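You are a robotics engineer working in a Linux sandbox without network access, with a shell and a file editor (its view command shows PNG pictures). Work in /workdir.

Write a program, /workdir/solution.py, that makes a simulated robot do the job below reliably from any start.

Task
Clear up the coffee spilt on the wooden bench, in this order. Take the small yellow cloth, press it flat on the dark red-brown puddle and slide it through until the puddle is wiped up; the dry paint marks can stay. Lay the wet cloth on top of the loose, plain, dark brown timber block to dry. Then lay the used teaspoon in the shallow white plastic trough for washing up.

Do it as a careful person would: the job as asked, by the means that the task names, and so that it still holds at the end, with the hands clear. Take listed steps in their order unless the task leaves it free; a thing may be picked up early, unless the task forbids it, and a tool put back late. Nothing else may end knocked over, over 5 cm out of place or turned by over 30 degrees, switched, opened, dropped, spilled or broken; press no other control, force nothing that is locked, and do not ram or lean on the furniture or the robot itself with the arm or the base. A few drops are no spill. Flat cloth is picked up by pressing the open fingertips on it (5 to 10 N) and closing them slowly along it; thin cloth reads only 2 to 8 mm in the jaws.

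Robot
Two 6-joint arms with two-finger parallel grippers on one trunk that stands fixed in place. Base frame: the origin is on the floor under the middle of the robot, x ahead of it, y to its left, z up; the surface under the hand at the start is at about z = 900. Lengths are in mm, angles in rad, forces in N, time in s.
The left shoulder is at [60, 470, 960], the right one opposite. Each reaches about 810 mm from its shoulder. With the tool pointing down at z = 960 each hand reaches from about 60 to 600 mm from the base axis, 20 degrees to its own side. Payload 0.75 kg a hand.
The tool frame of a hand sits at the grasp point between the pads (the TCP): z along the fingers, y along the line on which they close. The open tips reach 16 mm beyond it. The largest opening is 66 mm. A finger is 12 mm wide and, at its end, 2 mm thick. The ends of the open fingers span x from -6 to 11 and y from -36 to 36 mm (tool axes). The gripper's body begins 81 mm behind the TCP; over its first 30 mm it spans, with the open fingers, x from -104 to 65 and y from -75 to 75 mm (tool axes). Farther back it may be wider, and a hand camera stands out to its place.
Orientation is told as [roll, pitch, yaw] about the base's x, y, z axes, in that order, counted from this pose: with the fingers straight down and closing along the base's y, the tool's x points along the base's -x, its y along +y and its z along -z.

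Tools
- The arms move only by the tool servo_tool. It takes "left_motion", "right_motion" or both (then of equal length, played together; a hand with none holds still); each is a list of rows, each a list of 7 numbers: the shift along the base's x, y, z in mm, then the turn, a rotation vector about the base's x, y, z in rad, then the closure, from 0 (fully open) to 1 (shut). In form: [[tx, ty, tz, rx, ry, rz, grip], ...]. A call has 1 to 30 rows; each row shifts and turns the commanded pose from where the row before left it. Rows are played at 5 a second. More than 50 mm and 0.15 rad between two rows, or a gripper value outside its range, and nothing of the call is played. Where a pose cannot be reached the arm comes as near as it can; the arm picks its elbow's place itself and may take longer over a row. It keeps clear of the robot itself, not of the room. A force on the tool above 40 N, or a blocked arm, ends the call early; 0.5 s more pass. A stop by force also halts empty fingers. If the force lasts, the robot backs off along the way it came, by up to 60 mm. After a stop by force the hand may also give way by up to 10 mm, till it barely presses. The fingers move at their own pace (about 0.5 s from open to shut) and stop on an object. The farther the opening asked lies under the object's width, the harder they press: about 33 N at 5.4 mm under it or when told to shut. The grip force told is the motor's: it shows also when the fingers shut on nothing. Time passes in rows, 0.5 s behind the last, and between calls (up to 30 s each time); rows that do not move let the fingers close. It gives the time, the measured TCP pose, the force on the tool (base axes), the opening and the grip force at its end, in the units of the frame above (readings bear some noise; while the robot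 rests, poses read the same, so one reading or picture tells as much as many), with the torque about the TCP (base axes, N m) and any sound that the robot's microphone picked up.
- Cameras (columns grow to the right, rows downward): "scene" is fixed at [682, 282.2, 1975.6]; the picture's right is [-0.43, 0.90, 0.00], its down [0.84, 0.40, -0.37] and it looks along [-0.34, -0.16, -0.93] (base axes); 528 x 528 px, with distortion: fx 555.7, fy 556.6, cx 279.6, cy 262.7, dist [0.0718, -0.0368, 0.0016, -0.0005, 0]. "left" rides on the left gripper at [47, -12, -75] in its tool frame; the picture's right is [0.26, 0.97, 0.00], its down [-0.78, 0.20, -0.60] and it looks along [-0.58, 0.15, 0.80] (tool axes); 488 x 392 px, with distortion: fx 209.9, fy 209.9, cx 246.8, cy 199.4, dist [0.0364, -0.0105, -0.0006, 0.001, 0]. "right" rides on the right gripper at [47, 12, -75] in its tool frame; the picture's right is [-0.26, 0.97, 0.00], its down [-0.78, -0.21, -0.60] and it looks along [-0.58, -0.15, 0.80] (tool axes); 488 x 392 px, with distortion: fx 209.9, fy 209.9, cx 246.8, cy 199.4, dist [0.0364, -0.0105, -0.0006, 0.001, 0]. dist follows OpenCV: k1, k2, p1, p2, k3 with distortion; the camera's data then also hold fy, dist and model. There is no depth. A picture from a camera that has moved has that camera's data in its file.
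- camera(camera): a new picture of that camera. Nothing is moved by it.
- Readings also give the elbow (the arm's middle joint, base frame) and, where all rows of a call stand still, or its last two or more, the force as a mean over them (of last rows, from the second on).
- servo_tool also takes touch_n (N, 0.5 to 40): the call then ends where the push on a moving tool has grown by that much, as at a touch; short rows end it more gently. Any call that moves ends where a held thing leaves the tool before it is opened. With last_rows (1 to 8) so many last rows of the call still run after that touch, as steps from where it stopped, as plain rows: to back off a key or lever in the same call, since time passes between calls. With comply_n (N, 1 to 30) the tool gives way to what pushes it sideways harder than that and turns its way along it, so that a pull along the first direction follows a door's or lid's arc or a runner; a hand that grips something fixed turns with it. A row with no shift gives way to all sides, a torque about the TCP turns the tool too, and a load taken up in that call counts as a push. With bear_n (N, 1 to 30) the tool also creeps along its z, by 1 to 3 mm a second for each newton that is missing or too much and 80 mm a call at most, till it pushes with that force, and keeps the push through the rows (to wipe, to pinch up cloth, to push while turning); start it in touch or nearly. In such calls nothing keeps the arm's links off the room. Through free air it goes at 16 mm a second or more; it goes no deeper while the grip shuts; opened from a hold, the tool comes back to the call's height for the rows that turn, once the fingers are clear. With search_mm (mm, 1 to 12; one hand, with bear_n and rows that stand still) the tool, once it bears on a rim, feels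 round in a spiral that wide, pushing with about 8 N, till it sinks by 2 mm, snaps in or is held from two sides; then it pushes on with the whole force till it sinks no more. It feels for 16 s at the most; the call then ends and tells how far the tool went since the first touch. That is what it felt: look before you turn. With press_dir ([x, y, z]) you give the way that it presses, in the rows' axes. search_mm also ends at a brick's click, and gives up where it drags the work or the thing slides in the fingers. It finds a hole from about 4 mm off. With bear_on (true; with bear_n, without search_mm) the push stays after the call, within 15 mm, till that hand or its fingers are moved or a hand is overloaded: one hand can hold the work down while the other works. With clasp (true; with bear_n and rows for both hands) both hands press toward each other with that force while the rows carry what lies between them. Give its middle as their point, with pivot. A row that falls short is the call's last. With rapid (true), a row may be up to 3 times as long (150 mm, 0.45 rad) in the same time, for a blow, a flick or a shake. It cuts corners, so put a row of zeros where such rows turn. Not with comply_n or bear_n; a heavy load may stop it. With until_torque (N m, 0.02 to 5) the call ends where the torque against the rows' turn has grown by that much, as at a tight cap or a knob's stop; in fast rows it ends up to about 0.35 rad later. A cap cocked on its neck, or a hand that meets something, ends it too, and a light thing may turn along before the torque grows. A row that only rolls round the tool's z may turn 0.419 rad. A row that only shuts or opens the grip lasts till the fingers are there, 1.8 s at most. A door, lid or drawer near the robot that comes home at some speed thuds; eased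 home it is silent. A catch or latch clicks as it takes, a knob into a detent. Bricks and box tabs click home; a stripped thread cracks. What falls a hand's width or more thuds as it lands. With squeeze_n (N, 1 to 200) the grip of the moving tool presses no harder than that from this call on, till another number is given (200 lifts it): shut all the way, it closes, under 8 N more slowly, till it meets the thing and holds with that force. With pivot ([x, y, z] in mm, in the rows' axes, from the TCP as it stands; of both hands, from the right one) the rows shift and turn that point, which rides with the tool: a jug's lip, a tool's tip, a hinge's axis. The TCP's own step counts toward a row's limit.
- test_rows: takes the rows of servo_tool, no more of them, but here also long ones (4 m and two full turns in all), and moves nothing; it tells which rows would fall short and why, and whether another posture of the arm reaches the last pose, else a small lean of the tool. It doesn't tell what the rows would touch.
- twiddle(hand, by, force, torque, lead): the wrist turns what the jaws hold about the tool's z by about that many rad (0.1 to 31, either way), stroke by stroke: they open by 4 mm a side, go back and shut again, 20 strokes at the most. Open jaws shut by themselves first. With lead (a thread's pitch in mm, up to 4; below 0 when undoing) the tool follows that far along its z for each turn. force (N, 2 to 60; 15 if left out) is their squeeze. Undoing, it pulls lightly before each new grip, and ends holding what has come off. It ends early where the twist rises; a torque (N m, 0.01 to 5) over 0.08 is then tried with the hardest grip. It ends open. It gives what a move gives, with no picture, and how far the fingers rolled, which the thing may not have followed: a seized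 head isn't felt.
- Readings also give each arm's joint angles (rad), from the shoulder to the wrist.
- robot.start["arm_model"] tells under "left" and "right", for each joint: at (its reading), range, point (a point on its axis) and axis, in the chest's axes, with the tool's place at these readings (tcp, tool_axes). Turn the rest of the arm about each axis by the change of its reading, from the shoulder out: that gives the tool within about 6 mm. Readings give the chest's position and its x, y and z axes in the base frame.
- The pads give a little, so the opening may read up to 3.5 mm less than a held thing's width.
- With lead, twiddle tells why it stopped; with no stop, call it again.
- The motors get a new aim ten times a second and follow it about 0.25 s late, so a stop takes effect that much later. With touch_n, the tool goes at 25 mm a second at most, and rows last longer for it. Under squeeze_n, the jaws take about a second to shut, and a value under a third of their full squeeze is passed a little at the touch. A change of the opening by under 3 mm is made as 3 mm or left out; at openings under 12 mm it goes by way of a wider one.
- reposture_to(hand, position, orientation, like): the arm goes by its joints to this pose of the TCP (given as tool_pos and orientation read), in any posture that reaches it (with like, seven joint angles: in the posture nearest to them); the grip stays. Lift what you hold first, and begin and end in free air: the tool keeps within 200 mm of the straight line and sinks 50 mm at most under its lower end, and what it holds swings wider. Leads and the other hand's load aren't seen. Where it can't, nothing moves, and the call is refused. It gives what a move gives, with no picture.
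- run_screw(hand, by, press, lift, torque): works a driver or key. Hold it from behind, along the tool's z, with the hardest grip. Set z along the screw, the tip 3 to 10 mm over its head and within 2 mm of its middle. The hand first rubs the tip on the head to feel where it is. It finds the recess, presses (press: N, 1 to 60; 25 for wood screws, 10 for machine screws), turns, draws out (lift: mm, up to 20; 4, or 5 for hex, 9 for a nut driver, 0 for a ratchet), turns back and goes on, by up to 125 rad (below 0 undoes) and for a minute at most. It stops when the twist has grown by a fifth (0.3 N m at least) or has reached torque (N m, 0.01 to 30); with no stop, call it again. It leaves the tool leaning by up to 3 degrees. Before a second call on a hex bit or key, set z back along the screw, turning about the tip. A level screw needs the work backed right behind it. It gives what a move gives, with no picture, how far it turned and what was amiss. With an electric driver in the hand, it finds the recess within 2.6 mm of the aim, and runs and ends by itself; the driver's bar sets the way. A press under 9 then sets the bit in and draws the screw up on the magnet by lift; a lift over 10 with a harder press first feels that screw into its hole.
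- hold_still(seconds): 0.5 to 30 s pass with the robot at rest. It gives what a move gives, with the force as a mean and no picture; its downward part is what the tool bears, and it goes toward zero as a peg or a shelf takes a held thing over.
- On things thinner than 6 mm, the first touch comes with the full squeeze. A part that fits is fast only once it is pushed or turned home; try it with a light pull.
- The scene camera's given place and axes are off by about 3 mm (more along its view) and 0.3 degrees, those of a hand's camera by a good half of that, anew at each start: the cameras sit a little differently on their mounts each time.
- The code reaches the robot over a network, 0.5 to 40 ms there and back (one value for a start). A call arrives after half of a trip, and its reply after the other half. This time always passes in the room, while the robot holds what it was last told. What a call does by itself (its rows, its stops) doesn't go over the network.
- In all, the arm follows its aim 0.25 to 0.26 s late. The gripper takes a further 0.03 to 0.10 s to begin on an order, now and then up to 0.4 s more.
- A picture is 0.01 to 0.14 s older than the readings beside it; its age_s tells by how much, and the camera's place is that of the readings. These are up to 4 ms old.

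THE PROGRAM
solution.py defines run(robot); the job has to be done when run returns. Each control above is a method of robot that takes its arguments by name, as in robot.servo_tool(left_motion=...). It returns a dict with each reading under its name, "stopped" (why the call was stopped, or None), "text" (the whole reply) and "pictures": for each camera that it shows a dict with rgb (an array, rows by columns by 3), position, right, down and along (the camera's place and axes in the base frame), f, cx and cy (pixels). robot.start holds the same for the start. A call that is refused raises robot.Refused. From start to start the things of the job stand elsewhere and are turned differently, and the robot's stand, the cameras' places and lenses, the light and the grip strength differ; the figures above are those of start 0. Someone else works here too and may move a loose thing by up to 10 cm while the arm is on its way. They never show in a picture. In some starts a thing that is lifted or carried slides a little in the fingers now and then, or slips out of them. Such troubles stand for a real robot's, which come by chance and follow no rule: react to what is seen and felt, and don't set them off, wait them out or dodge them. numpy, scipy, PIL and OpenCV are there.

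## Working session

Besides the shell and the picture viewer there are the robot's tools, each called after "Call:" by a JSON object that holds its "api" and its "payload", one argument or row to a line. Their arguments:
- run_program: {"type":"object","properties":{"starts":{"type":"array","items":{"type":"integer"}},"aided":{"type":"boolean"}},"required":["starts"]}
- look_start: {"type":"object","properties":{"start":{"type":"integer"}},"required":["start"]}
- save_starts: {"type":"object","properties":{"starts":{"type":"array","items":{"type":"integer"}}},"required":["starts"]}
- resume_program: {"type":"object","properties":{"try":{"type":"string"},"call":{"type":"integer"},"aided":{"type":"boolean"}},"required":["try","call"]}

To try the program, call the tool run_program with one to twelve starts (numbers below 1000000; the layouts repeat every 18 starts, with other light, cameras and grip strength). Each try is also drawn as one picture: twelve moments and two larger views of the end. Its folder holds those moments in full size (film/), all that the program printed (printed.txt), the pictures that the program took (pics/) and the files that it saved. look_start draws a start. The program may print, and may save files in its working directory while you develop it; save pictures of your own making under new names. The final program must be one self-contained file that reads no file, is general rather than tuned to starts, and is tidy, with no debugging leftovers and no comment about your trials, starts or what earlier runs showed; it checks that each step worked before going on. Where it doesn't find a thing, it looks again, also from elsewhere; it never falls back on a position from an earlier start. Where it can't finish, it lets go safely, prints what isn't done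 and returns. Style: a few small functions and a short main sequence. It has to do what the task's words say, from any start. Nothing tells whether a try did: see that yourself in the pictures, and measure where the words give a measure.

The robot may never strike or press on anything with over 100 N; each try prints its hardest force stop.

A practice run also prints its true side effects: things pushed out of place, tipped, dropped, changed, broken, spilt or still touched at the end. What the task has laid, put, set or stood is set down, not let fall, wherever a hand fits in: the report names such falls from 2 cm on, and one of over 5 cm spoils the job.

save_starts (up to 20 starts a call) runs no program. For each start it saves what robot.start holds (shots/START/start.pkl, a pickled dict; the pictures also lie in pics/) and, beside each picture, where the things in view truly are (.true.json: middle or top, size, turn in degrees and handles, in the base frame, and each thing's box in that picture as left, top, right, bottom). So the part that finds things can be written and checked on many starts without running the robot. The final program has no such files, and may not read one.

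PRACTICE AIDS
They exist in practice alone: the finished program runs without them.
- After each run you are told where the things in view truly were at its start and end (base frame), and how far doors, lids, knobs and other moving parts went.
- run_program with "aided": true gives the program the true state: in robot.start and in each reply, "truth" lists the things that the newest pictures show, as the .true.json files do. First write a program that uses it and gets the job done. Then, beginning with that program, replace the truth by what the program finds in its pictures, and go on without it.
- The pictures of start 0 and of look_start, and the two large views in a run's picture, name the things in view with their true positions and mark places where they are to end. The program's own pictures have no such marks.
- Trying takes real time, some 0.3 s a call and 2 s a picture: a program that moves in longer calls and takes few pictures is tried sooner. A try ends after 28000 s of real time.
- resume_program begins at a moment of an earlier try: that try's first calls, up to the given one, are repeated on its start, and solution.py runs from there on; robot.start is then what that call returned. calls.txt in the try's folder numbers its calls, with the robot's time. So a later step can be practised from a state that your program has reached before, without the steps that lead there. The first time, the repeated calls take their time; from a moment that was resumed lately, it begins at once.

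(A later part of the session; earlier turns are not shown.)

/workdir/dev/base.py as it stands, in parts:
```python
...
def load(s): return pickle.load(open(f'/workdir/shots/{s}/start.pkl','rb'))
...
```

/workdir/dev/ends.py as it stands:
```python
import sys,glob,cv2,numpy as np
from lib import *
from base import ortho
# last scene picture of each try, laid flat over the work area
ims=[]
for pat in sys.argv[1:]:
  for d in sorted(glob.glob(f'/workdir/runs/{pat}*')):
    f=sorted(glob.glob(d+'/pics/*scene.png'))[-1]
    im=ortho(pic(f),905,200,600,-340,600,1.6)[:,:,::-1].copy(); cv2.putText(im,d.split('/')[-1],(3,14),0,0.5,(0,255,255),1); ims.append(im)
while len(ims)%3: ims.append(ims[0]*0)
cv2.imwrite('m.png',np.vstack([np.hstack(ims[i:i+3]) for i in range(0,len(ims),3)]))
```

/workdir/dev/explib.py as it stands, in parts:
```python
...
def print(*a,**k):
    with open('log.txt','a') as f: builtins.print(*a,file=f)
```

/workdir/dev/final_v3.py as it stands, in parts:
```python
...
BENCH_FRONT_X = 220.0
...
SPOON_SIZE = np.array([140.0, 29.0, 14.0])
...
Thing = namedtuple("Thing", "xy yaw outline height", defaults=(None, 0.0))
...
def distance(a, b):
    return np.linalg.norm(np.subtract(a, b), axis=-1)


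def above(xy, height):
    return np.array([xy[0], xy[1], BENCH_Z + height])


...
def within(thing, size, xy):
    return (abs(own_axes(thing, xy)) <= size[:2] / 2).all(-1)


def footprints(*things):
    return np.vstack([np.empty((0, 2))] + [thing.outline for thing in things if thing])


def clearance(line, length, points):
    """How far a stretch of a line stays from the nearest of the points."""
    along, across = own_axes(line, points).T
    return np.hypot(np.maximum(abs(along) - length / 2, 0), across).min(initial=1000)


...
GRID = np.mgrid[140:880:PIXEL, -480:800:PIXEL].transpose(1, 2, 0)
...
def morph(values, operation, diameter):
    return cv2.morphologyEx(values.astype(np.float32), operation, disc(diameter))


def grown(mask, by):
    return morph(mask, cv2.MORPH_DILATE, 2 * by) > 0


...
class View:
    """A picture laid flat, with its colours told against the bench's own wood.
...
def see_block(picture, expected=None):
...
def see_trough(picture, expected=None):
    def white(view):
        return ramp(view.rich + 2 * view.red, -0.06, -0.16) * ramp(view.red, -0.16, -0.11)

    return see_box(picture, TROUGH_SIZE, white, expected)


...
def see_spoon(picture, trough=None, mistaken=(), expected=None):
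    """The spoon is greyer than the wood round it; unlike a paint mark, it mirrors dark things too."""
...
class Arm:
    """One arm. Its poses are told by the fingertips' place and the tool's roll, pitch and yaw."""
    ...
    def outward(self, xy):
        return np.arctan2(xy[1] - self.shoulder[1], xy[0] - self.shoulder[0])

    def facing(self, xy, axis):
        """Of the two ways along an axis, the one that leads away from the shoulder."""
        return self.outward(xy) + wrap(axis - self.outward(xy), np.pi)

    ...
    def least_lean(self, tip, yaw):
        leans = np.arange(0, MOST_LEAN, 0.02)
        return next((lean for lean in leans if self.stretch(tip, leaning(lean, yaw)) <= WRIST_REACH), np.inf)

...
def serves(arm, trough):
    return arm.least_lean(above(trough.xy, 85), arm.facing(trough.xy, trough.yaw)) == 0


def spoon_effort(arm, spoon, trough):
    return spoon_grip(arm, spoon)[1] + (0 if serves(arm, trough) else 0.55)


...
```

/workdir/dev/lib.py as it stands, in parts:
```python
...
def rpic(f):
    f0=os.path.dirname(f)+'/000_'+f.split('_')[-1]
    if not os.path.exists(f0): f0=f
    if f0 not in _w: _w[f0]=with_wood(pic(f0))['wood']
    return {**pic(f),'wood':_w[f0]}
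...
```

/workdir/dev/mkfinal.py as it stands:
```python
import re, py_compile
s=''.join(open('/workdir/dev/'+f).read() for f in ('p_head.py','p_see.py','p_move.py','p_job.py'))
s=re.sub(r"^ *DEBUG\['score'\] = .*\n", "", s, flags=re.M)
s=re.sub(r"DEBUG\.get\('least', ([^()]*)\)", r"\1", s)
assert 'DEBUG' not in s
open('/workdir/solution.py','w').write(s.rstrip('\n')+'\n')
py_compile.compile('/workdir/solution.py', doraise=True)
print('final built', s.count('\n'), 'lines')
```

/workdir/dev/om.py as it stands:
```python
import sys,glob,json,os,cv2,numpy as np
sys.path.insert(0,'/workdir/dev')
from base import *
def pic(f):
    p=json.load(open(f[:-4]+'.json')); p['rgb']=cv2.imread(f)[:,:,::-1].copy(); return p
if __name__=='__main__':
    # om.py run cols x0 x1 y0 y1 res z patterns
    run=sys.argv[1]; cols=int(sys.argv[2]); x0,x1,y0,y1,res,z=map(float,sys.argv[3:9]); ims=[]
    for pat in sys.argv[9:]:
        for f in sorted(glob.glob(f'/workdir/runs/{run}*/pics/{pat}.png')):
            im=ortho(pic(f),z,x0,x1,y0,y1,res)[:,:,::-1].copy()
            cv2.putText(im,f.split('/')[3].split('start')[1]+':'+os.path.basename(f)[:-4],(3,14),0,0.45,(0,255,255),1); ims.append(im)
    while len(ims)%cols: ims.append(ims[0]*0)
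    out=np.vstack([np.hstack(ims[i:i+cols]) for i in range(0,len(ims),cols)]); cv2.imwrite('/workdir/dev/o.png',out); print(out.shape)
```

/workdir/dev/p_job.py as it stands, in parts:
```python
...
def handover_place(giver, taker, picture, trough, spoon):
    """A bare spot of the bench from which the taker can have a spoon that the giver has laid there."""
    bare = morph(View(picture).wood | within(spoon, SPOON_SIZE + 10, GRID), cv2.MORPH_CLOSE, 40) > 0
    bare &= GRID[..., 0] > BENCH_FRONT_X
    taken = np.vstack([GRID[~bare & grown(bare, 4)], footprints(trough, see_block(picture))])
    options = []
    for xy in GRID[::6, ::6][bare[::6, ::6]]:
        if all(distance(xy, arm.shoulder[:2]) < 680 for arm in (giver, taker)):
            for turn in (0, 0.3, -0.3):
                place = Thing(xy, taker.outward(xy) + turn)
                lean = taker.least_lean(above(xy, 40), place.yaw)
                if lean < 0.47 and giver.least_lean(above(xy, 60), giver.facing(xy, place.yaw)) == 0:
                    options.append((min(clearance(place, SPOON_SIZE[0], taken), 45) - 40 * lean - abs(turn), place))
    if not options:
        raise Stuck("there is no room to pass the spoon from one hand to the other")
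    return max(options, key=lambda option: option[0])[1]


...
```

View /workdir/dev/m.png

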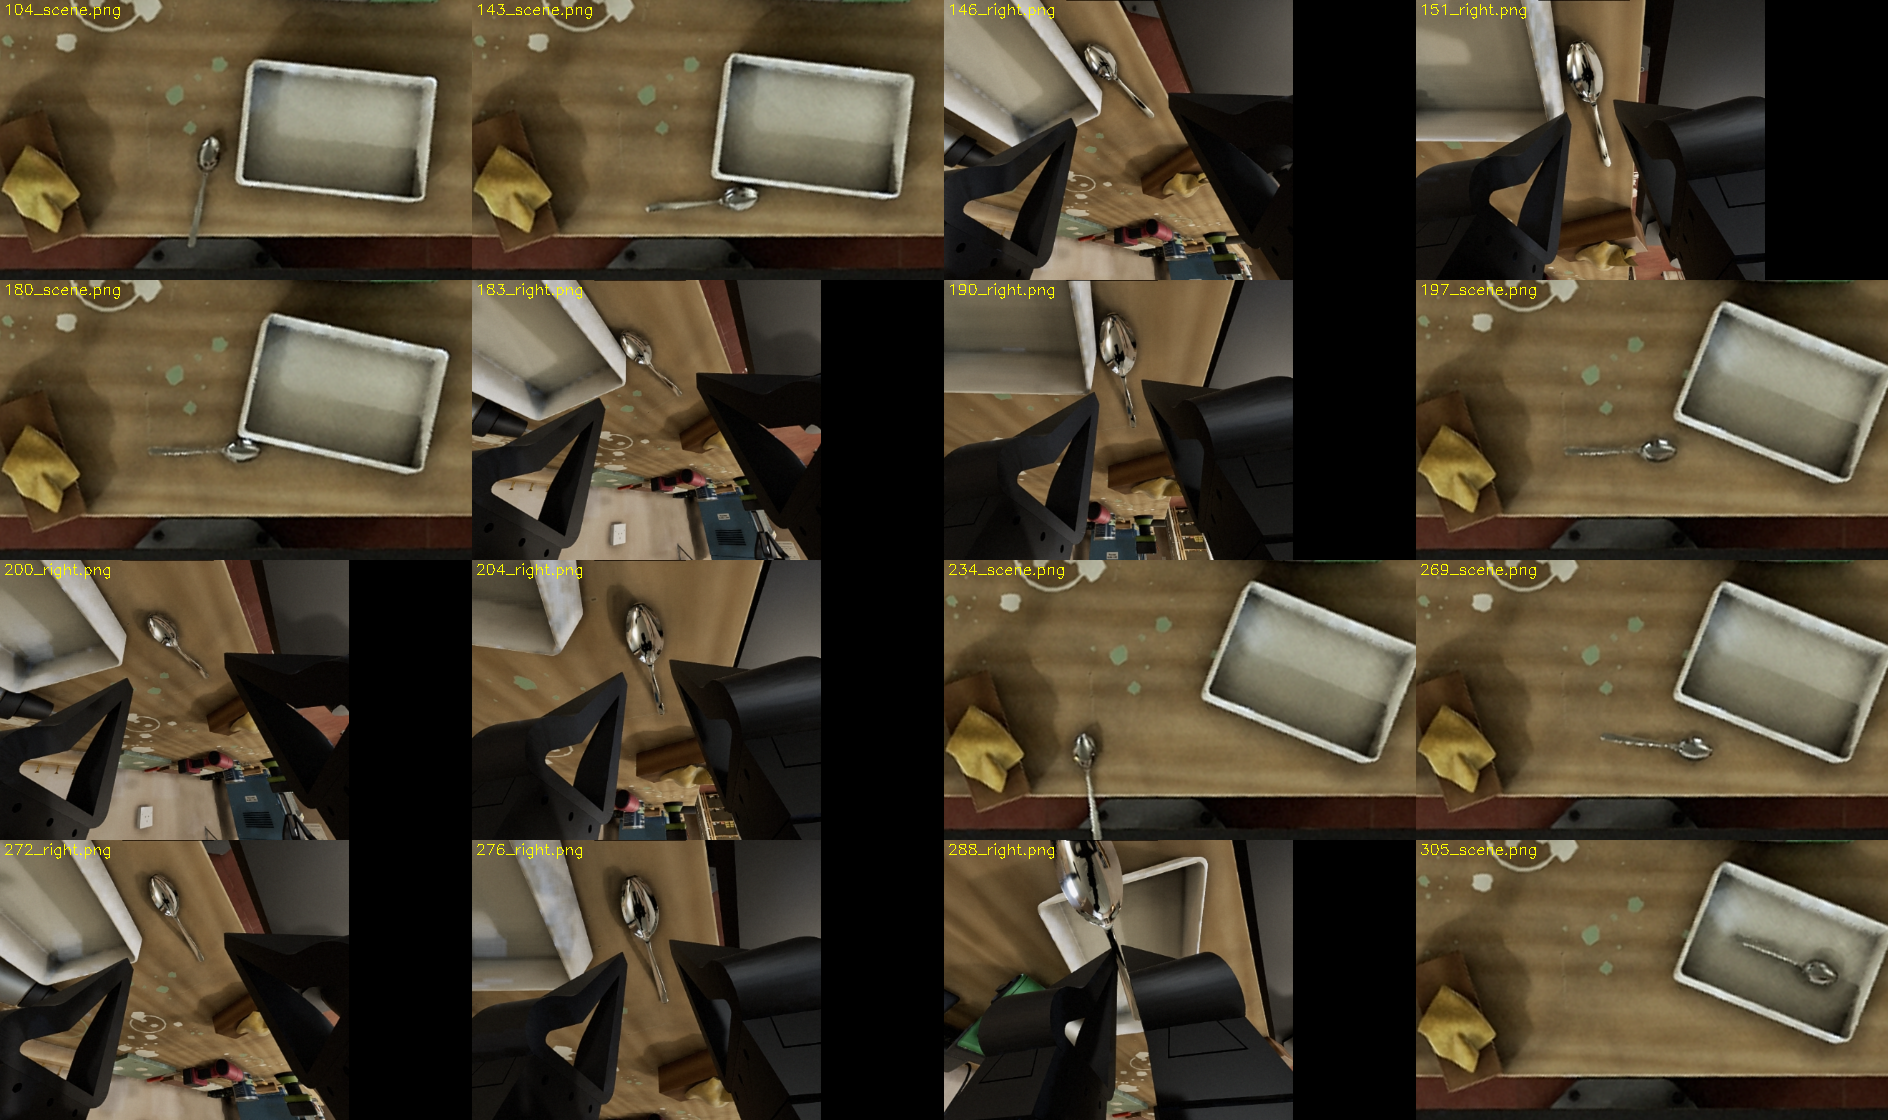

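```bash
cd /workdir/dev; cat > ho.py <<'EOF'
import glob,pickle,sys,numpy as np,cv2
import final_v3 as S
from final_v3 import *
from lib import rpic
from base import ortho
from multiprocessing import Pool
cv2.setNumThreads(1)
class R: start=pickle.load(open('/workdir/shots/0/start.pkl','rb'))
L,Rr=Arm(R,'left'),Arm(R,'right')
def options(giver,taker,picture,trough,spoon):
    bare = morph(View(picture).wood | within(spoon, SPOON_SIZE + 10, GRID), cv2.MORPH_CLOSE, 40) > 0
    bare &= GRID[..., 0] > BENCH_FRONT_X
    taken = np.vstack([GRID[~bare & grown(bare, 4)], footprints(trough, see_block(picture))])
    out=[]
    for xy in GRID[::6, ::6][bare[::6, ::6]]:
        if all(distance(xy, arm.shoulder[:2]) < 680 for arm in (giver, taker)):
            for turn in (0, 0.3, -0.3):
                place = Thing(xy, taker.outward(xy) + turn)
                lean = taker.least_lean(above(xy, 40), place.yaw)
                if lean < 0.6 and giver.least_lean(above(xy, 60), giver.facing(xy, place.yaw)) == 0:
                    out.append((*xy,place.yaw,lean,turn,clearance(place,140,taken),clearance(place,70,taken),clearance(place,140,trough.outline),clearance(place,70,trough.outline)))
    return np.array(out)
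def one(d):
    fs=sorted(glob.glob(d+'/pics/*.png')); 
    k=[i for i,f in enumerate(fs) if all('scene' in g for g in fs[i:i+5]) and i>6]
    f=fs[k[0]+4]; p=rpic(f); tr=see_trough(p); sp=see_spoon(p,tr)
    arm,other=sorted((L,Rr),key=lambda a:spoon_effort(a,sp,tr))
    return d,f,tr,sp,arm.hand,serves(arm,tr),options(L,Rr,p,tr,sp)
if __name__=='__main__':
    ds=sorted(glob.glob('/workdir/runs/03[014]_*'),key=lambda d:int(d.split('start')[1])%18)
    pickle.dump(Pool(2).map(one,ds),open('ho.pkl','wb'))
EOF
time python3 ho.py; cat > ho2.py <<'EOF'
import pickle,numpy as np
from final_v3 import *
for d,f,tr,sp,hand,ok,o in pickle.load(open('ho.pkl','rb')):
    n=int(d.split('start')[1]); x,y,yaw,lean,turn,c140,c70,t140,t70=o.T
    s='%2d %d %-5s %s'%(n%18,n,hand,'direct' if ok else 'HAND  ')
    for score in (np.minimum(c140,45)-40*lean-abs(turn)-1e3*(lean>=.47), np.minimum(c70,60)+np.minimum(c140,30)-40*lean-abs(turn)-1e3*(lean>=.47), np.minimum(c70,50)+np.minimum(t70,80)/2+np.minimum(c140,30)-40*lean-abs(turn)-1e3*(lean>=.47)):
        i=score.argmax(); s+=' | (%d,%4d) %3d° l%.2f c%3d/%3d t%3d/%3d'%(x[i],y[i],np.degrees(yaw[i]),lean[i],c140[i],c70[i],t140[i],t70[i])
    print(s)
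EOF
python3 ho2.py
```

```text
 0 108 right direct | (308, -12)  61° l0.00 c 48/ 69 t 60/ 87 | (308, -12)  61° l0.00 c 48/ 69 t 60/ 87 | (296, -12)  62° l0.00 c 37/ 57 t 64/ 88
 1 109 left  HAND   | (272,  72)  85° l0.16 c 46/ 49 t 49/ 82 | (296,  48)  65° l0.10 c 32/ 59 t 32/ 59 | (284,  72)  67° l0.18 c 37/ 50 t 57/ 84
 2 110 left  HAND   | (308, 132)  67° l0.46 c 39/ 68 t 40/ 75 | (308, 120)  50° l0.44 c 36/ 59 t 36/ 67 | (308, 132)  67° l0.46 c 39/ 68 t 40/ 75
 2 200 left  HAND   | (308, 132)  67° l0.46 c 43/ 74 t 43/ 77 | (320, 108)  48° l0.40 c 30/ 60 t 30/ 60 | (296, 132)  51° l0.46 c 32/ 54 t 47/ 78
 3 111 left  HAND   | (272, 108)  87° l0.32 c 46/ 46 t 47/ 81 | (308,  84)  48° l0.28 c 40/ 62 t 41/ 65 | (284, 108)  68° l0.32 c 36/ 49 t 52/ 83
 3 201 left  HAND   | (320,  84)  47° l0.30 c 44/ 64 t 49/ 72 | (308,  84)  65° l0.26 c 32/ 61 t 36/ 66 | (296,  96)  67° l0.30 c 41/ 50 t 49/ 79
 4 202 left  HAND   | (272,  48)  84° l0.06 c 44/ 48 t 46/ 81 | (308,  24)  46° l0.02 c 39/ 63 t 41/ 68 | (284,  48)  66° l0.08 c 36/ 50 t 51/ 83
 4 112 left  HAND   | (284,  48)  83° l0.08 c 46/ 58 t 46/ 81 | (308,  24)  46° l0.02 c 37/ 61 t 41/ 67 | (284,  48)  83° l0.08 c 46/ 58 t 46/ 81
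 5 113 right direct | (296,  12)  63° l0.00 c 45/ 60 t118/142 | (296,   0)  63° l0.00 c 44/ 60 t107/131 | (296, -12)  62° l0.00 c 43/ 59 t 96/120
 5 203 right direct | (296,  12)  63° l0.00 c 45/ 60 t108/134 | (296,   0)  63° l0.00 c 44/ 60 t 97/122 | (296, -12)  62° l0.00 c 43/ 59 t 86/111
 6 204 right direct | (296,  12)  63° l0.00 c 45/ 56 t 65/ 96 | (308, -12)  61° l0.00 c 40/ 71 t 42/ 73 | (296,   0)  63° l0.00 c 44/ 58 t 53/ 84
 6 114 right direct | (296,  12)  63° l0.00 c 45/ 60 t 69/100 | (296,   0)  63° l0.00 c 44/ 60 t 57/ 88 | (296,   0)  63° l0.00 c 44/ 60 t 57/ 88
 7 205 right direct | (296,  12)  63° l0.00 c 45/ 60 t124/137 | (296,   0)  63° l0.00 c 44/ 60 t116/129 | (296, -12)  62° l0.00 c 43/ 59 t108/120
 7 115 right direct | (296,  12)  63° l0.00 c 45/ 60 t123/136 | (296,   0)  63° l0.00 c 44/ 60 t115/127 | (296, -12)  62° l0.00 c 43/ 59 t107/119
 8 116 left  HAND   | (260,  24)  85° l0.00 c 25/ 25 t 32/ 32 | (296, 132)  68° l0.44 c 40/ 61 t 40/ 64 | (296, 132)  51° l0.46 c 31/ 50 t 60/ 72
 8 206 left  HAND   | (260,  36)  85° l0.00 c 26/ 27 t 29/ 30 | (296, 132)  68° l0.44 c 39/ 62 t 39/ 66 | (296, 132)  51° l0.46 c 32/ 52 t 58/ 72
 9 207 right direct | (296,  60)  65° l0.16 c 46/ 61 t 47/ 80 | (308,  36)  46° l0.08 c 35/ 60 t 35/ 62 | (284,  60)  67° l0.12 c 36/ 50 t 45/ 79
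 9 99 right direct | (272,  48)  84° l0.06 c 45/ 48 t 47/ 82 | (296,  24)  64° l0.00 c 30/ 60 t 30/ 62 | (284,  48)  66° l0.08 c 36/ 50 t 51/ 85
10 100 left  HAND   | (284,  36)  83° l0.02 c 44/ 59 t 45/ 80 | (296,  24)  64° l0.00 c 38/ 60 t 38/ 71 | (284,  36)  66° l0.02 c 35/ 49 t 47/ 81
10 208 left  HAND   | (272,  48)  84° l0.06 c 45/ 48 t 49/ 84 | (296,  24)  64° l0.00 c 32/ 60 t 32/ 66 | (284,  36)  66° l0.02 c 35/ 49 t 42/ 75
11 101 right direct | (296,  24)  64° l0.00 c 45/ 60 t 58/ 89 | (296,  24)  64° l0.00 c 45/ 60 t 58/ 89 | (296,  24)  64° l0.00 c 45/ 60 t 58/ 89
12 102 left  HAND   | (296,  96)  67° l0.30 c 47/ 62 t 47/ 80 | (296,  84)  66° l0.24 c 35/ 62 t 35/ 68 | (284,  96)  68° l0.28 c 38/ 51 t 48/ 79
13 103 left  HAND   | (272,  72)  85° l0.16 c 44/ 49 t 46/ 77 | (296,  60)  65° l0.16 c 38/ 61 t 40/ 64 | (284,  72)  67° l0.18 c 37/ 50 t 54/ 79
14 104 right direct | (296,  12)  63° l0.00 c 45/ 60 t 76/104 | (296,   0)  63° l0.00 c 44/ 60 t 65/ 92 | (296, -12)  62° l0.00 c 43/ 59 t 54/ 81
15 105 right direct | (296,  24)  64° l0.00 c 45/ 60 t 47/ 70 | (296,  24)  64° l0.00 c 45/ 60 t 47/ 70 | (284,  36)  66° l0.02 c 35/ 49 t 62/ 84
16 106 right direct | (272,  72)  85° l0.16 c 46/ 49 t 50/ 85 | (296,  48)  65° l0.10 c 32/ 61 t 32/ 64 | (296,  60)  48° l0.16 c 29/ 52 t 55/ 81
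17 107 right direct | (272,  36)  84° l0.00 c 45/ 48 t 50/ 53 | (272,  36)  84° l0.00 c 45/ 48 t 50/ 53 | (272,  36)  84° l0.00 c 45/ 48 t 50/ 53
real	1m37.322s
user	2m52.766s
sys	0m1.010s
```

```bash
cd /workdir/dev; python3 - <<'EOF'
import re
s=open('ho2.py').read()
a=s.index('for score in ('); b=s.index(':\n',a)
s=s[:a]+'for score in [np.minimum(c140,45)-w*lean-abs(turn)-1e3*(lean>=.47) for w in (40,20,10)]'+s[b:]
exec(s.replace("    print(s)","    if not ok: print(s)"))
EOF
```

```text
 1 109 left  HAND   | (272,  72)  85° l0.16 c 46/ 49 t 49/ 82 | (272,  72)  85° l0.16 c 46/ 49 t 49/ 82 | (272,  72)  85° l0.16 c 46/ 49 t 49/ 82
 2 110 left  HAND   | (308, 132)  67° l0.46 c 39/ 68 t 40/ 75 | (308, 132)  67° l0.46 c 39/ 68 t 40/ 75 | (308, 132)  67° l0.46 c 39/ 68 t 40/ 75
 2 200 left  HAND   | (308, 132)  67° l0.46 c 43/ 74 t 43/ 77 | (308, 132)  67° l0.46 c 43/ 74 t 43/ 77 | (308, 132)  67° l0.46 c 43/ 74 t 43/ 77
 3 111 left  HAND   | (272, 108)  87° l0.32 c 46/ 46 t 47/ 81 | (272, 108)  87° l0.32 c 46/ 46 t 47/ 81 | (296, 108)  67° l0.34 c 47/ 60 t 51/ 83
 3 201 left  HAND   | (320,  84)  47° l0.30 c 44/ 64 t 49/ 72 | (320,  84)  47° l0.30 c 44/ 64 t 49/ 72 | (308, 108)  66° l0.36 c 49/ 62 t 59/ 90
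 4 202 left  HAND   | (272,  48)  84° l0.06 c 44/ 48 t 46/ 81 | (296,  48)  65° l0.10 c 46/ 61 t 52/ 85 | (296,  48)  65° l0.10 c 46/ 61 t 52/ 85
 4 112 left  HAND   | (284,  48)  83° l0.08 c 46/ 58 t 46/ 81 | (284,  48)  83° l0.08 c 46/ 58 t 46/ 81 | (296,  48)  65° l0.10 c 44/ 59 t 52/ 84
 8 116 left  HAND   | (260,  24)  85° l0.00 c 25/ 25 t 32/ 32 | (296, 132)  68° l0.44 c 40/ 61 t 40/ 64 | (296, 132)  68° l0.44 c 40/ 61 t 40/ 64
 8 206 left  HAND   | (260,  36)  85° l0.00 c 26/ 27 t 29/ 30 | (308, 120)  50° l0.44 c 42/ 58 t 43/ 59 | (308, 120)  50° l0.44 c 42/ 58 t 43/ 59
10 100 left  HAND   | (284,  36)  83° l0.02 c 44/ 59 t 45/ 80 | (296,  36)  64° l0.06 c 46/ 61 t 49/ 83 | (296,  36)  64° l0.06 c 46/ 61 t 49/ 83
10 208 left  HAND   | (272,  48)  84° l0.06 c 45/ 48 t 49/ 84 | (272,  48)  84° l0.06 c 45/ 48 t 49/ 84 | (308,  36)  63° l0.08 c 46/ 72 t 46/ 80
12 102 left  HAND   | (296,  96)  67° l0.30 c 47/ 62 t 47/ 80 | (296,  96)  67° l0.30 c 47/ 62 t 47/ 80 | (296,  96)  67° l0.30 c 47/ 62 t 47/ 80
13 103 left  HAND   | (272,  72)  85° l0.16 c 44/ 49 t 46/ 77 | (296,  72)  66° l0.20 c 48/ 62 t 50/ 75 | (296,  72)  66° l0.20 c 48/ 62 t 50/ 75
```

```bash
cd /workdir/dev; sed -i 's/45) - 40 \* lean - abs(turn)/45) - 20 * lean - abs(turn)/' p_job.py; python3 mkfinal.py; diff ../solution.py final_v3.py; cp ../solution.py final_v4.py
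```

```text
final built 781 lines
731c731
<                     options.append((min(clearance(place, SPOON_SIZE[0], taken), 45) - 20 * lean - abs(turn), place))
---
>                     options.append((min(clearance(place, SPOON_SIZE[0], taken), 45) - 40 * lean - abs(turn), place))
```

Call:
{"api": "run_program", "payload": {
  "starts": [224,242,260,209,210,211,212,213,214],
  "aided": false
}}

```text
start 224: the program ran to its end; ended at 312 s after 143 calls; force stops 0; side effects: none; picture: runs/035_start224/film.png
truly, at the start (base frame, mm): tack cloth middle [721.0, 122.0, 902.0], its own corners [[766.0, 164.0, 901.0], [762.0, 166.0, 902.0], [762.0, 163.0, 903.0], [765.0, 162.0, 904.0]], 28% lying open; dark timber offcut middle [287.0, 285.0, 922.0], turned -161.0 degrees; teaspoon middle [275.0, 83.0, 907.0], turned -11.0 degrees; paste trough top [348.0, -79.0, 904.0], turned 84.0 degrees; paste trough middle [348.0, -79.0, 925.0], turned 84.0 degrees; green cordless driver chuck middle [540.0, -25.0, 932.0], turned to 0.0 degrees (shut 0.0, open 360.0); green cordless driver middle [604.0, -128.0, 932.0], turned 90.0 degrees; green cordless driver trigger middle [595.0, -120.0, 932.0], slid to -0.0 (shut 0.0, open 9.0)
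truly, at the end (base frame, mm): tack cloth middle [280.0, 268.0, 956.0], its own corners [[263.0, 289.0, 946.0], [258.0, 286.0, 946.0], [263.0, 302.0, 946.0], [265.0, 307.0, 946.0]], 18% lying open; dark timber offcut middle [287.0, 285.0, 922.0], turned -161.0 degrees; teaspoon middle [348.0, -77.0, 911.0], turned -95.0 degrees; paste trough top [348.0, -80.0, 904.0], turned 84.0 degrees; cordless heat gun middle [579.0, 730.0, 932.0], turned 90.0 degrees; cordless heat gun trigger middle [570.0, 690.0, 932.0], slid to -0.0 (shut 0.0, open 9.0)
truly, parts that move: green cordless driver chuck turns from 0 (shut) to 360 (open) degrees: 0 at the start, 0 to 0 on the way, 0 at the end; green cordless driver trigger slides from 0 (shut) to 9 (open) mm: -0 at the start, -0 to -0 on the way, -0 at the end; cordless heat gun trigger slides from 0 (shut) to 9 (open) mm: -0 at the start, -0 to -0 on the way, -0 at the end; left brass screw slides from 0 (shut) to 25 (open) mm: 0 at the start, 0 to 0 on the way, 0 at the end; second brass screw slides from 0 (shut) to 25 (open) mm: 0 at the start, 0 to 0 on the way, 0 at the end; third brass screw slides from 0 (shut) to 25 (open) mm: 0 at the start, 0 to 0 on the way, 0 at the end; rusty screw slides from 0 (shut) to 25 (open) mm: 25 at the start, 25 to 25 on the way, 25 at the end; battery release latch turns from 0 (shut) to 13 (open) degrees: -0 at the start, -0 to -0 on the way, -0 at the end

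start 242: the program ran to its end; ended at 313 s after 139 calls; force stops 0; side effects: none; picture: runs/035_start242/film.png
truly, at the start (base frame, mm): tack cloth middle [721.0, 121.0, 902.0], its own corners [[766.0, 164.0, 901.0], [762.0, 165.0, 902.0], [762.0, 163.0, 903.0], [765.0, 161.0, 904.0]], 28% lying open; dark timber offcut middle [287.0, 285.0, 922.0], turned -161.0 degrees; teaspoon middle [275.0, 83.0, 907.0], turned -11.0 degrees; paste trough top [348.0, -79.0, 904.0], turned 84.0 degrees; paste trough middle [348.0, -79.0, 925.0], turned 84.0 degrees; green cordless driver chuck middle [540.0, -26.0, 932.0], turned to 0.0 degrees (shut 0.0, open 360.0); green cordless driver middle [604.0, -128.0, 932.0], turned 90.0 degrees; green cordless driver trigger middle [595.0, -120.0, 932.0], slid to -0.0 (shut 0.0, open 9.0)
truly, at the end (base frame, mm): tack cloth middle [280.0, 281.0, 954.0], its own corners [[282.0, 293.0, 946.0], [264.0, 299.0, 951.0], [261.0, 302.0, 945.0], [261.0, 322.0, 944.0]], 20% lying open; dark timber offcut middle [287.0, 285.0, 922.0], turned -161.0 degrees; teaspoon middle [346.0, -88.0, 911.0], turned -67.0 degrees; paste trough top [348.0, -81.0, 904.0], turned 84.0 degrees
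truly, parts that move: green cordless driver chuck turns from 0 (shut) to 360 (open) degrees: 0 at the start, 0 to 0 on the way, 0 at the end; green cordless driver trigger slides from 0 (shut) to 9 (open) mm: -0 at the start, -0 to -0 on the way, -0 at the end; second brass screw slides from 0 (shut) to 25 (open) mm: 0 at the start, 0 to 0 on the way, 0 at the end; left brass screw slides from 0 (shut) to 25 (open) mm: 0 at the start, 0 to 0 on the way, 0 at the end; third brass screw slides from 0 (shut) to 25 (open) mm: 0 at the start, 0 to 0 on the way, 0 at the end; rusty screw slides from 0 (shut) to 25 (open) mm: 25 at the start, 25 to 25 on the way, 25 at the end; battery release latch turns from 0 (shut) to 13 (open) degrees: -0 at the start, -0 to -0 on the way, -0 at the end; battery release latch turns from 0 (shut) to 13 (open) degrees: -0 at the start, -0 to -0 on the way, -0 at the end

start 260: the program ran to its end; ended at 326 s after 148 calls; force stops 0; side effects: none; picture: runs/035_start260/film.png
truly, at the start (base frame, mm): tack cloth middle [721.0, 122.0, 902.0], its own corners [[766.0, 164.0, 901.0], [762.0, 166.0, 902.0], [762.0, 163.0, 903.0], [765.0, 162.0, 904.0]], 28% lying open; dark timber offcut middle [287.0, 285.0, 922.0], turned -161.0 degrees; teaspoon middle [275.0, 83.0, 907.0], turned -11.0 degrees; paste trough top [348.0, -79.0, 904.0], turned 84.0 degrees; paste trough middle [348.0, -79.0, 925.0], turned 84.0 degrees; green cordless driver chuck middle [540.0, -25.0, 932.0], turned to 0.0 degrees (shut 0.0, open 360.0); green cordless driver middle [604.0, -128.0, 932.0], turned 90.0 degrees; green cordless driver trigger middle [595.0, -120.0, 932.0], slid to -0.0 (shut 0.0, open 9.0)
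truly, at the end (base frame, mm): tack cloth middle [281.0, 275.0, 955.0], its own corners [[288.0, 298.0, 946.0], [278.0, 293.0, 946.0], [271.0, 305.0, 945.0], [269.0, 309.0, 945.0]], 19% lying open; dark timber offcut middle [287.0, 285.0, 922.0], turned -161.0 degrees; teaspoon middle [342.0, -86.0, 911.0], turned -93.0 degrees; paste trough top [348.0, -80.0, 904.0], turned 84.0 degrees
truly, parts that move: green cordless driver chuck turns from 0 (shut) to 360 (open) degrees: 0 at the start, 0 to 0 on the way, 0 at the end; green cordless driver trigger slides from 0 (shut) to 9 (open) mm: -0 at the start, -0 to -0 on the way, -0 at the end; left brass screw slides from 0 (shut) to 25 (open) mm: 0 at the start, 0 to 0 on the way, 0 at the end; second brass screw slides from 0 (shut) to 25 (open) mm: 0 at the start, 0 to 0 on the way, 0 at the end; third brass screw slides from 0 (shut) to 25 (open) mm: 0 at the start, 0 to 0 on the way, 0 at the end; battery release latch turns from 0 (shut) to 13 (open) degrees: -0 at the start, -0 to -0 on the way, -0 at the end; battery release latch turns from 0 (shut) to 13 (open) degrees: -0 at the start, -0 to -0 on the way, -0 at the end; battery release latch turns from 0 (shut) to 13 (open) degrees: -0 at the start, -0 to -0 on the way, -0 at the end

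start 209: the program ran to its end; ended at 256 s after 116 calls; force stops 0; side effects: none; picture: runs/035_start209/film.png
truly, at the start (base frame, mm): tack cloth middle [721.0, 121.0, 902.0], its own corners [[766.0, 164.0, 901.0], [762.0, 165.0, 902.0], [762.0, 163.0, 903.0], [765.0, 161.0, 904.0]], 28% lying open; dark timber offcut middle [373.0, 316.0, 922.0], turned -15.0 degrees; teaspoon middle [288.0, 111.0, 907.0], turned 109.0 degrees; paste trough top [316.0, -211.0, 904.0], turned -91.0 degrees; paste trough middle [316.0, -211.0, 925.0], turned -91.0 degrees; green cordless driver chuck middle [540.0, -26.0, 932.0], turned to 0.0 degrees (shut 0.0, open 360.0); green cordless driver middle [604.0, -128.0, 932.0], turned 90.0 degrees; green cordless driver trigger middle [595.0, -120.0, 932.0], slid to -0.0 (shut 0.0, open 9.0)
truly, at the end (base frame, mm): tack cloth middle [371.0, 328.0, 952.0], its own corners [[377.0, 379.0, 936.0], [391.0, 370.0, 959.0], [390.0, 368.0, 964.0], [391.0, 371.0, 965.0]], 22% lying open; dark timber offcut middle [373.0, 316.0, 922.0], turned -15.0 degrees; teaspoon middle [325.0, -208.0, 911.0], turned 87.0 degrees; paste trough top [316.0, -211.0, 904.0], turned -91.0 degrees; cordless heat gun middle [579.0, 730.0, 932.0], turned 90.0 degrees; cordless heat gun trigger middle [570.0, 690.0, 932.0], slid to -0.0 (shut 0.0, open 9.0); tool battery middle [702.0, 675.0, 932.0], turned 90.0 degrees
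truly, parts that move: green cordless driver chuck turns from 0 (shut) to 360 (open) degrees: 0 at the start, 0 to 0 on the way, 0 at the end; green cordless driver trigger slides from 0 (shut) to 9 (open) mm: -0 at the start, -0 to -0 on the way, -0 at the end; left brass screw slides from 0 (shut) to 25 (open) mm: 0 at the start, 0 to 0 on the way, 0 at the end; second brass screw slides from 0 (shut) to 25 (open) mm: 0 at the start, 0 to 0 on the way, 0 at the end; third brass screw slides from 0 (shut) to 25 (open) mm: 0 at the start, 0 to 0 on the way, 0 at the end; battery release latch turns from 0 (shut) to 13 (open) degrees: -0 at the start, -0 to -0 on the way, -0 at the end; cordless heat gun trigger slides from 0 (shut) to 9 (open) mm: -0 at the start, -0 to -0 on the way, -0 at the end; green cordless driver direction switch turns from -12 (shut) to 12 (open) degrees: -12 at the start, -12 to -12 on the way, -12 at the end

start 210: the program ran to its end; ended at 323 s after 149 calls; force stops 0; side effects: none; picture: runs/035_start210/film.png
truly, at the start (base frame, mm): tack cloth middle [721.0, 222.0, 902.0], its own corners [[766.0, 264.0, 901.0], [762.0, 266.0, 902.0], [762.0, 263.0, 903.0], [765.0, 262.0, 904.0]], 28% lying open; dark timber offcut middle [356.0, 397.0, 922.0], turned -121.0 degrees; teaspoon middle [281.0, 189.0, 907.0], turned -173.0 degrees; paste trough top [351.0, -132.0, 904.0], turned -25.0 degrees; paste trough middle [351.0, -132.0, 925.0], turned -25.0 degrees; green cordless driver chuck middle [540.0, 75.0, 932.0], turned to 0.0 degrees (shut 0.0, open 360.0)
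truly, at the end (base frame, mm): tack cloth middle [354.0, 390.0, 956.0], its own corners [[352.0, 410.0, 946.0], [328.0, 386.0, 947.0], [329.0, 397.0, 945.0], [321.0, 407.0, 946.0]], 20% lying open; dark timber offcut middle [356.0, 397.0, 922.0], turned -121.0 degrees; teaspoon middle [342.0, -136.0, 911.0], turned -25.0 degrees; paste trough top [351.0, -132.0, 904.0], turned -25.0 degrees; cordless heat gun middle [579.0, 830.0, 932.0], turned 90.0 degrees; work glove middle [670.0, -830.0, 938.0]; tool battery middle [701.0, 775.0, 932.0], turned 90.0 degrees
truly, parts that move: green cordless driver chuck turns from 0 (shut) to 360 (open) degrees: 0 at the start, 0 to 0 on the way, 0 at the end; second brass screw slides from 0 (shut) to 25 (open) mm: 0 at the start, 0 to 0 on the way, 0 at the end; left brass screw slides from 0 (shut) to 25 (open) mm: 0 at the start, 0 to 0 on the way, 0 at the end; third brass screw slides from 0 (shut) to 25 (open) mm: 0 at the start, 0 to 0 on the way, 0 at the end; battery release latch turns from 0 (shut) to 13 (open) degrees: -0 at the start, -0 to -0 on the way, -0 at the end; green cordless driver trigger slides from 0 (shut) to 9 (open) mm: -0 at the start, -0 to -0 on the way, -0 at the end; battery release latch turns from 0 (shut) to 13 (open) degrees: -0 at the start, -0 to -0 on the way, -0 at the end; battery release latch turns from 0 (shut) to 13 (open) degrees: -0 at the start, -0 to -0 on the way, -0 at the end

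start 211: the program ran to its end; ended at 312 s after 147 calls; force stops 0; side effects: none; picture: runs/035_start211/film.png
truly, at the start (base frame, mm): tack cloth middle [721.0, 222.0, 902.0], its own corners [[766.0, 264.0, 901.0], [762.0, 266.0, 902.0], [762.0, 263.0, 903.0], [765.0, 262.0, 904.0]], 28% lying open; dark timber offcut middle [350.0, 500.0, 922.0], turned -13.0 degrees; teaspoon middle [317.0, 142.0, 907.0], turned -81.0 degrees; paste trough top [318.0, -149.0, 904.0], turned -68.0 degrees; paste trough middle [318.0, -149.0, 925.0], turned -68.0 degrees
truly, at the end (base frame, mm): tack cloth middle [334.0, 495.0, 953.0], its own corners [[349.0, 507.0, 946.0], [331.0, 529.0, 945.0], [332.0, 540.0, 945.0], [347.0, 543.0, 945.0]], 22% lying open; dark timber offcut middle [350.0, 500.0, 922.0], turned -13.0 degrees; teaspoon middle [316.0, -156.0, 911.0], turned -64.0 degrees; paste trough top [317.0, -149.0, 904.0], turned -68.0 degrees; cordless heat gun middle [579.0, 830.0, 932.0], turned 90.0 degrees; work glove middle [670.0, -830.0, 938.0]; tool battery middle [701.0, 775.0, 932.0], turned 90.0 degrees
truly, parts that move: left brass screw slides from 0 (shut) to 25 (open) mm: 0 at the start, 0 to 0 on the way, 0 at the end; second brass screw slides from 0 (shut) to 25 (open) mm: 0 at the start, 0 to 0 on the way, 0 at the end; third brass screw slides from 0 (shut) to 25 (open) mm: 0 at the start, 0 to 0 on the way, 0 at the end; green cordless driver chuck turns from 0 (shut) to 360 (open) degrees: 0 at the start, 0 to 0 on the way, 0 at the end; battery release latch turns from 0 (shut) to 13 (open) degrees: -0 at the start, -0 to -0 on the way, -0 at the end; green cordless driver trigger slides from 0 (shut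) to 9 (open) mm: -0 at the start, -0 to -0 on the way, -0 at the end; green cordless driver direction switch turns from -12 (shut) to 12 (open) degrees: -12 at the start, -12 to -12 on the way, -12 at the end; battery release latch turns from 0 (shut) to 13 (open) degrees: -0 at the start, -0 to -0 on the way, -0 at the end

start 212: the program ran to its end; ended at 245 s after 113 calls; force stops 0; side effects: none; picture: runs/035_start212/film.png
truly, at the start (base frame, mm): tack cloth middle [721.0, 121.0, 902.0], its own corners [[766.0, 164.0, 901.0], [762.0, 165.0, 902.0], [762.0, 163.0, 903.0], [765.0, 161.0, 904.0]], 28% lying open; dark timber offcut middle [428.0, 338.0, 922.0], turned 66.0 degrees; teaspoon middle [272.0, 12.0, 907.0], turned 4.0 degrees; paste trough top [345.0, -194.0, 904.0], turned -167.0 degrees; paste trough middle [345.0, -194.0, 925.0], turned -167.0 degrees; green cordless driver chuck middle [540.0, -26.0, 932.0], turned to 0.0 degrees (shut 0.0, open 360.0); green cordless driver middle [604.0, -128.0, 932.0], turned 90.0 degrees; green cordless driver trigger middle [595.0, -120.0, 932.0], slid to -0.0 (shut 0.0, open 9.0)
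truly, at the end (base frame, mm): tack cloth middle [431.0, 335.0, 955.0], its own corners [[440.0, 343.0, 945.0], [422.0, 341.0, 946.0], [386.0, 346.0, 946.0], [386.0, 348.0, 947.0]], 18% lying open; dark timber offcut middle [428.0, 338.0, 922.0], turned 66.0 degrees; teaspoon middle [325.0, -203.0, 911.0], turned 13.0 degrees; paste trough top [344.0, -195.0, 904.0], turned -167.0 degrees; cordless heat gun middle [579.0, 730.0, 932.0], turned 90.0 degrees; paint tin lid middle [560.0, 935.0, 1010.0], turned -90.0 degrees; sage paint tin middle [560.0, 935.0, 953.0], turned -90.0 degrees
truly, parts that move: green cordless driver chuck turns from 0 (shut) to 360 (open) degrees: 0 at the start, 0 to 0 on the way, 0 at the end; green cordless driver trigger slides from 0 (shut) to 9 (open) mm: -0 at the start, -0 to -0 on the way, -0 at the end; cordless heat gun trigger slides from 0 (shut) to 9 (open) mm: -0 at the start, -0 to -0 on the way, -0 at the end; second brass screw slides from 0 (shut) to 25 (open) mm: 0 at the start, 0 to 0 on the way, 0 at the end; left brass screw slides from 0 (shut) to 25 (open) mm: 0 at the start, 0 to 0 on the way, 0 at the end; third brass screw slides from 0 (shut) to 25 (open) mm: 0 at the start, 0 to 0 on the way, 0 at the end; rusty screw slides from 0 (shut) to 25 (open) mm: 25 at the start, 25 to 25 on the way, 25 at the end; battery release latch turns from 0 (shut) to 13 (open) degrees: -0 at the start, -0 to -0 on the way, -0 at the end

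start 213: the program ran to its end; ended at 240 s after 117 calls; force stops 0; side effects: none; picture: runs/035_start213/film.png
truly, at the start (base frame, mm): tack cloth middle [721.0, 122.0, 902.0], its own corners [[766.0, 164.0, 901.0], [762.0, 166.0, 902.0], [762.0, 163.0, 903.0], [765.0, 162.0, 904.0]], 28% lying open; dark timber offcut middle [386.0, 483.0, 922.0], turned -64.0 degrees; teaspoon middle [264.0, 138.0, 907.0], turned 72.0 degrees; paste trough top [351.0, -201.0, 904.0], turned 77.0 degrees; paste trough middle [351.0, -201.0, 925.0], turned 77.0 degrees; green cordless driver chuck middle [540.0, -25.0, 932.0], turned to 0.0 degrees (shut 0.0, open 360.0)
truly, at the end (base frame, mm): tack cloth middle [376.0, 482.0, 953.0], its own corners [[381.0, 478.0, 946.0], [382.0, 476.0, 946.0], [416.0, 514.0, 944.0], [418.0, 511.0, 945.0]], 21% lying open; dark timber offcut middle [386.0, 483.0, 922.0], turned -64.0 degrees; teaspoon middle [342.0, -215.0, 911.0], turned 77.0 degrees; paste trough top [350.0, -201.0, 904.0], turned 76.0 degrees; cordless heat gun middle [579.0, 730.0, 932.0], turned 90.0 degrees; cordless heat gun trigger middle [570.0, 690.0, 932.0], slid to -0.0 (shut 0.0, open 9.0); tool battery middle [701.0, 675.0, 932.0], turned 90.0 degrees
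truly, parts that move: green cordless driver chuck turns from 0 (shut) to 360 (open) degrees: 0 at the start, 0 to 0 on the way, 0 at the end; cordless heat gun trigger slides from 0 (shut) to 9 (open) mm: -0 at the start, -0 to -0 on the way, -0 at the end; left brass screw slides from 0 (shut) to 25 (open) mm: 0 at the start, 0 to 0 on the way, 0 at the end; second brass screw slides from 0 (shut) to 25 (open) mm: 0 at the start, 0 to 0 on the way, 0 at the end; third brass screw slides from 0 (shut) to 25 (open) mm: 0 at the start, 0 to 0 on the way, 0 at the end; battery release latch turns from 0 (shut) to 13 (open) degrees: -0 at the start, -0 to -0 on the way, -0 at the end; green cordless driver trigger slides from 0 (shut) to 9 (open) mm: -0 at the start, -0 to -0 on the way, -0 at the end; battery release latch turns from 0 (shut) to 13 (open) degrees: -0 at the start, -0 to -0 on the way, -0 at the end

start 214: the program ran to its end; ended at 228 s after 108 calls; force stops 0; side effects: none; picture: runs/035_start214/film.png
truly, at the start (base frame, mm): tack cloth middle [721.0, 122.0, 902.0], its own corners [[766.0, 164.0, 901.0], [762.0, 166.0, 902.0], [762.0, 163.0, 903.0], [765.0, 162.0, 904.0]], 28% lying open; dark timber offcut middle [381.0, 389.0, 922.0], turned -80.0 degrees; teaspoon middle [264.0, 83.0, 907.0], turned -119.0 degrees; paste trough top [356.0, -114.0, 904.0], turned 0.0 degrees; paste trough middle [356.0, -114.0, 925.0], turned 0.0 degrees; green cordless driver chuck middle [540.0, -25.0, 932.0], turned to 0.0 degrees (shut 0.0, open 360.0)
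truly, at the end (base frame, mm): tack cloth middle [367.0, 392.0, 952.0], its own corners [[364.0, 393.0, 946.0], [370.0, 401.0, 946.0], [376.0, 400.0, 945.0], [382.0, 397.0, 945.0]], 19% lying open; dark timber offcut middle [381.0, 389.0, 922.0], turned -80.0 degrees; teaspoon middle [351.0, -113.0, 911.0], turned -171.0 degrees; paste trough top [356.0, -114.0, 904.0], turned 0.0 degrees; cordless heat gun middle [579.0, 730.0, 932.0], turned 90.0 degrees
truly, parts that move: green cordless driver chuck turns from 0 (shut) to 360 (open) degrees: 0 at the start, 0 to 0 on the way, 0 at the end; left brass screw slides from 0 (shut) to 25 (open) mm: 0 at the start, 0 to 0 on the way, 0 at the end; second brass screw slides from 0 (shut) to 25 (open) mm: 0 at the start, 0 to 0 on the way, 0 at the end; third brass screw slides from 0 (shut) to 25 (open) mm: 0 at the start, 0 to 0 on the way, 0 at the end; battery release latch turns from 0 (shut) to 13 (open) degrees: -0 at the start, -0 to -0 on the way, -0 at the end; green cordless driver trigger slides from 0 (shut) to 9 (open) mm: -0 at the start, -0 to -0 on the way, -0 at the end; battery release latch turns from 0 (shut) to 13 (open) degrees: -0 at the start, -0 to -0 on the way, -0 at the end; battery release latch turns from 0 (shut) to 13 (open) degrees: -0 at the start, -0 to -0 on the way, -0 at the end
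```

```bash
cd /workdir/dev; python3 ends.py 035; cat ../runs/035*/printed.txt
```

```text
(no output)
```

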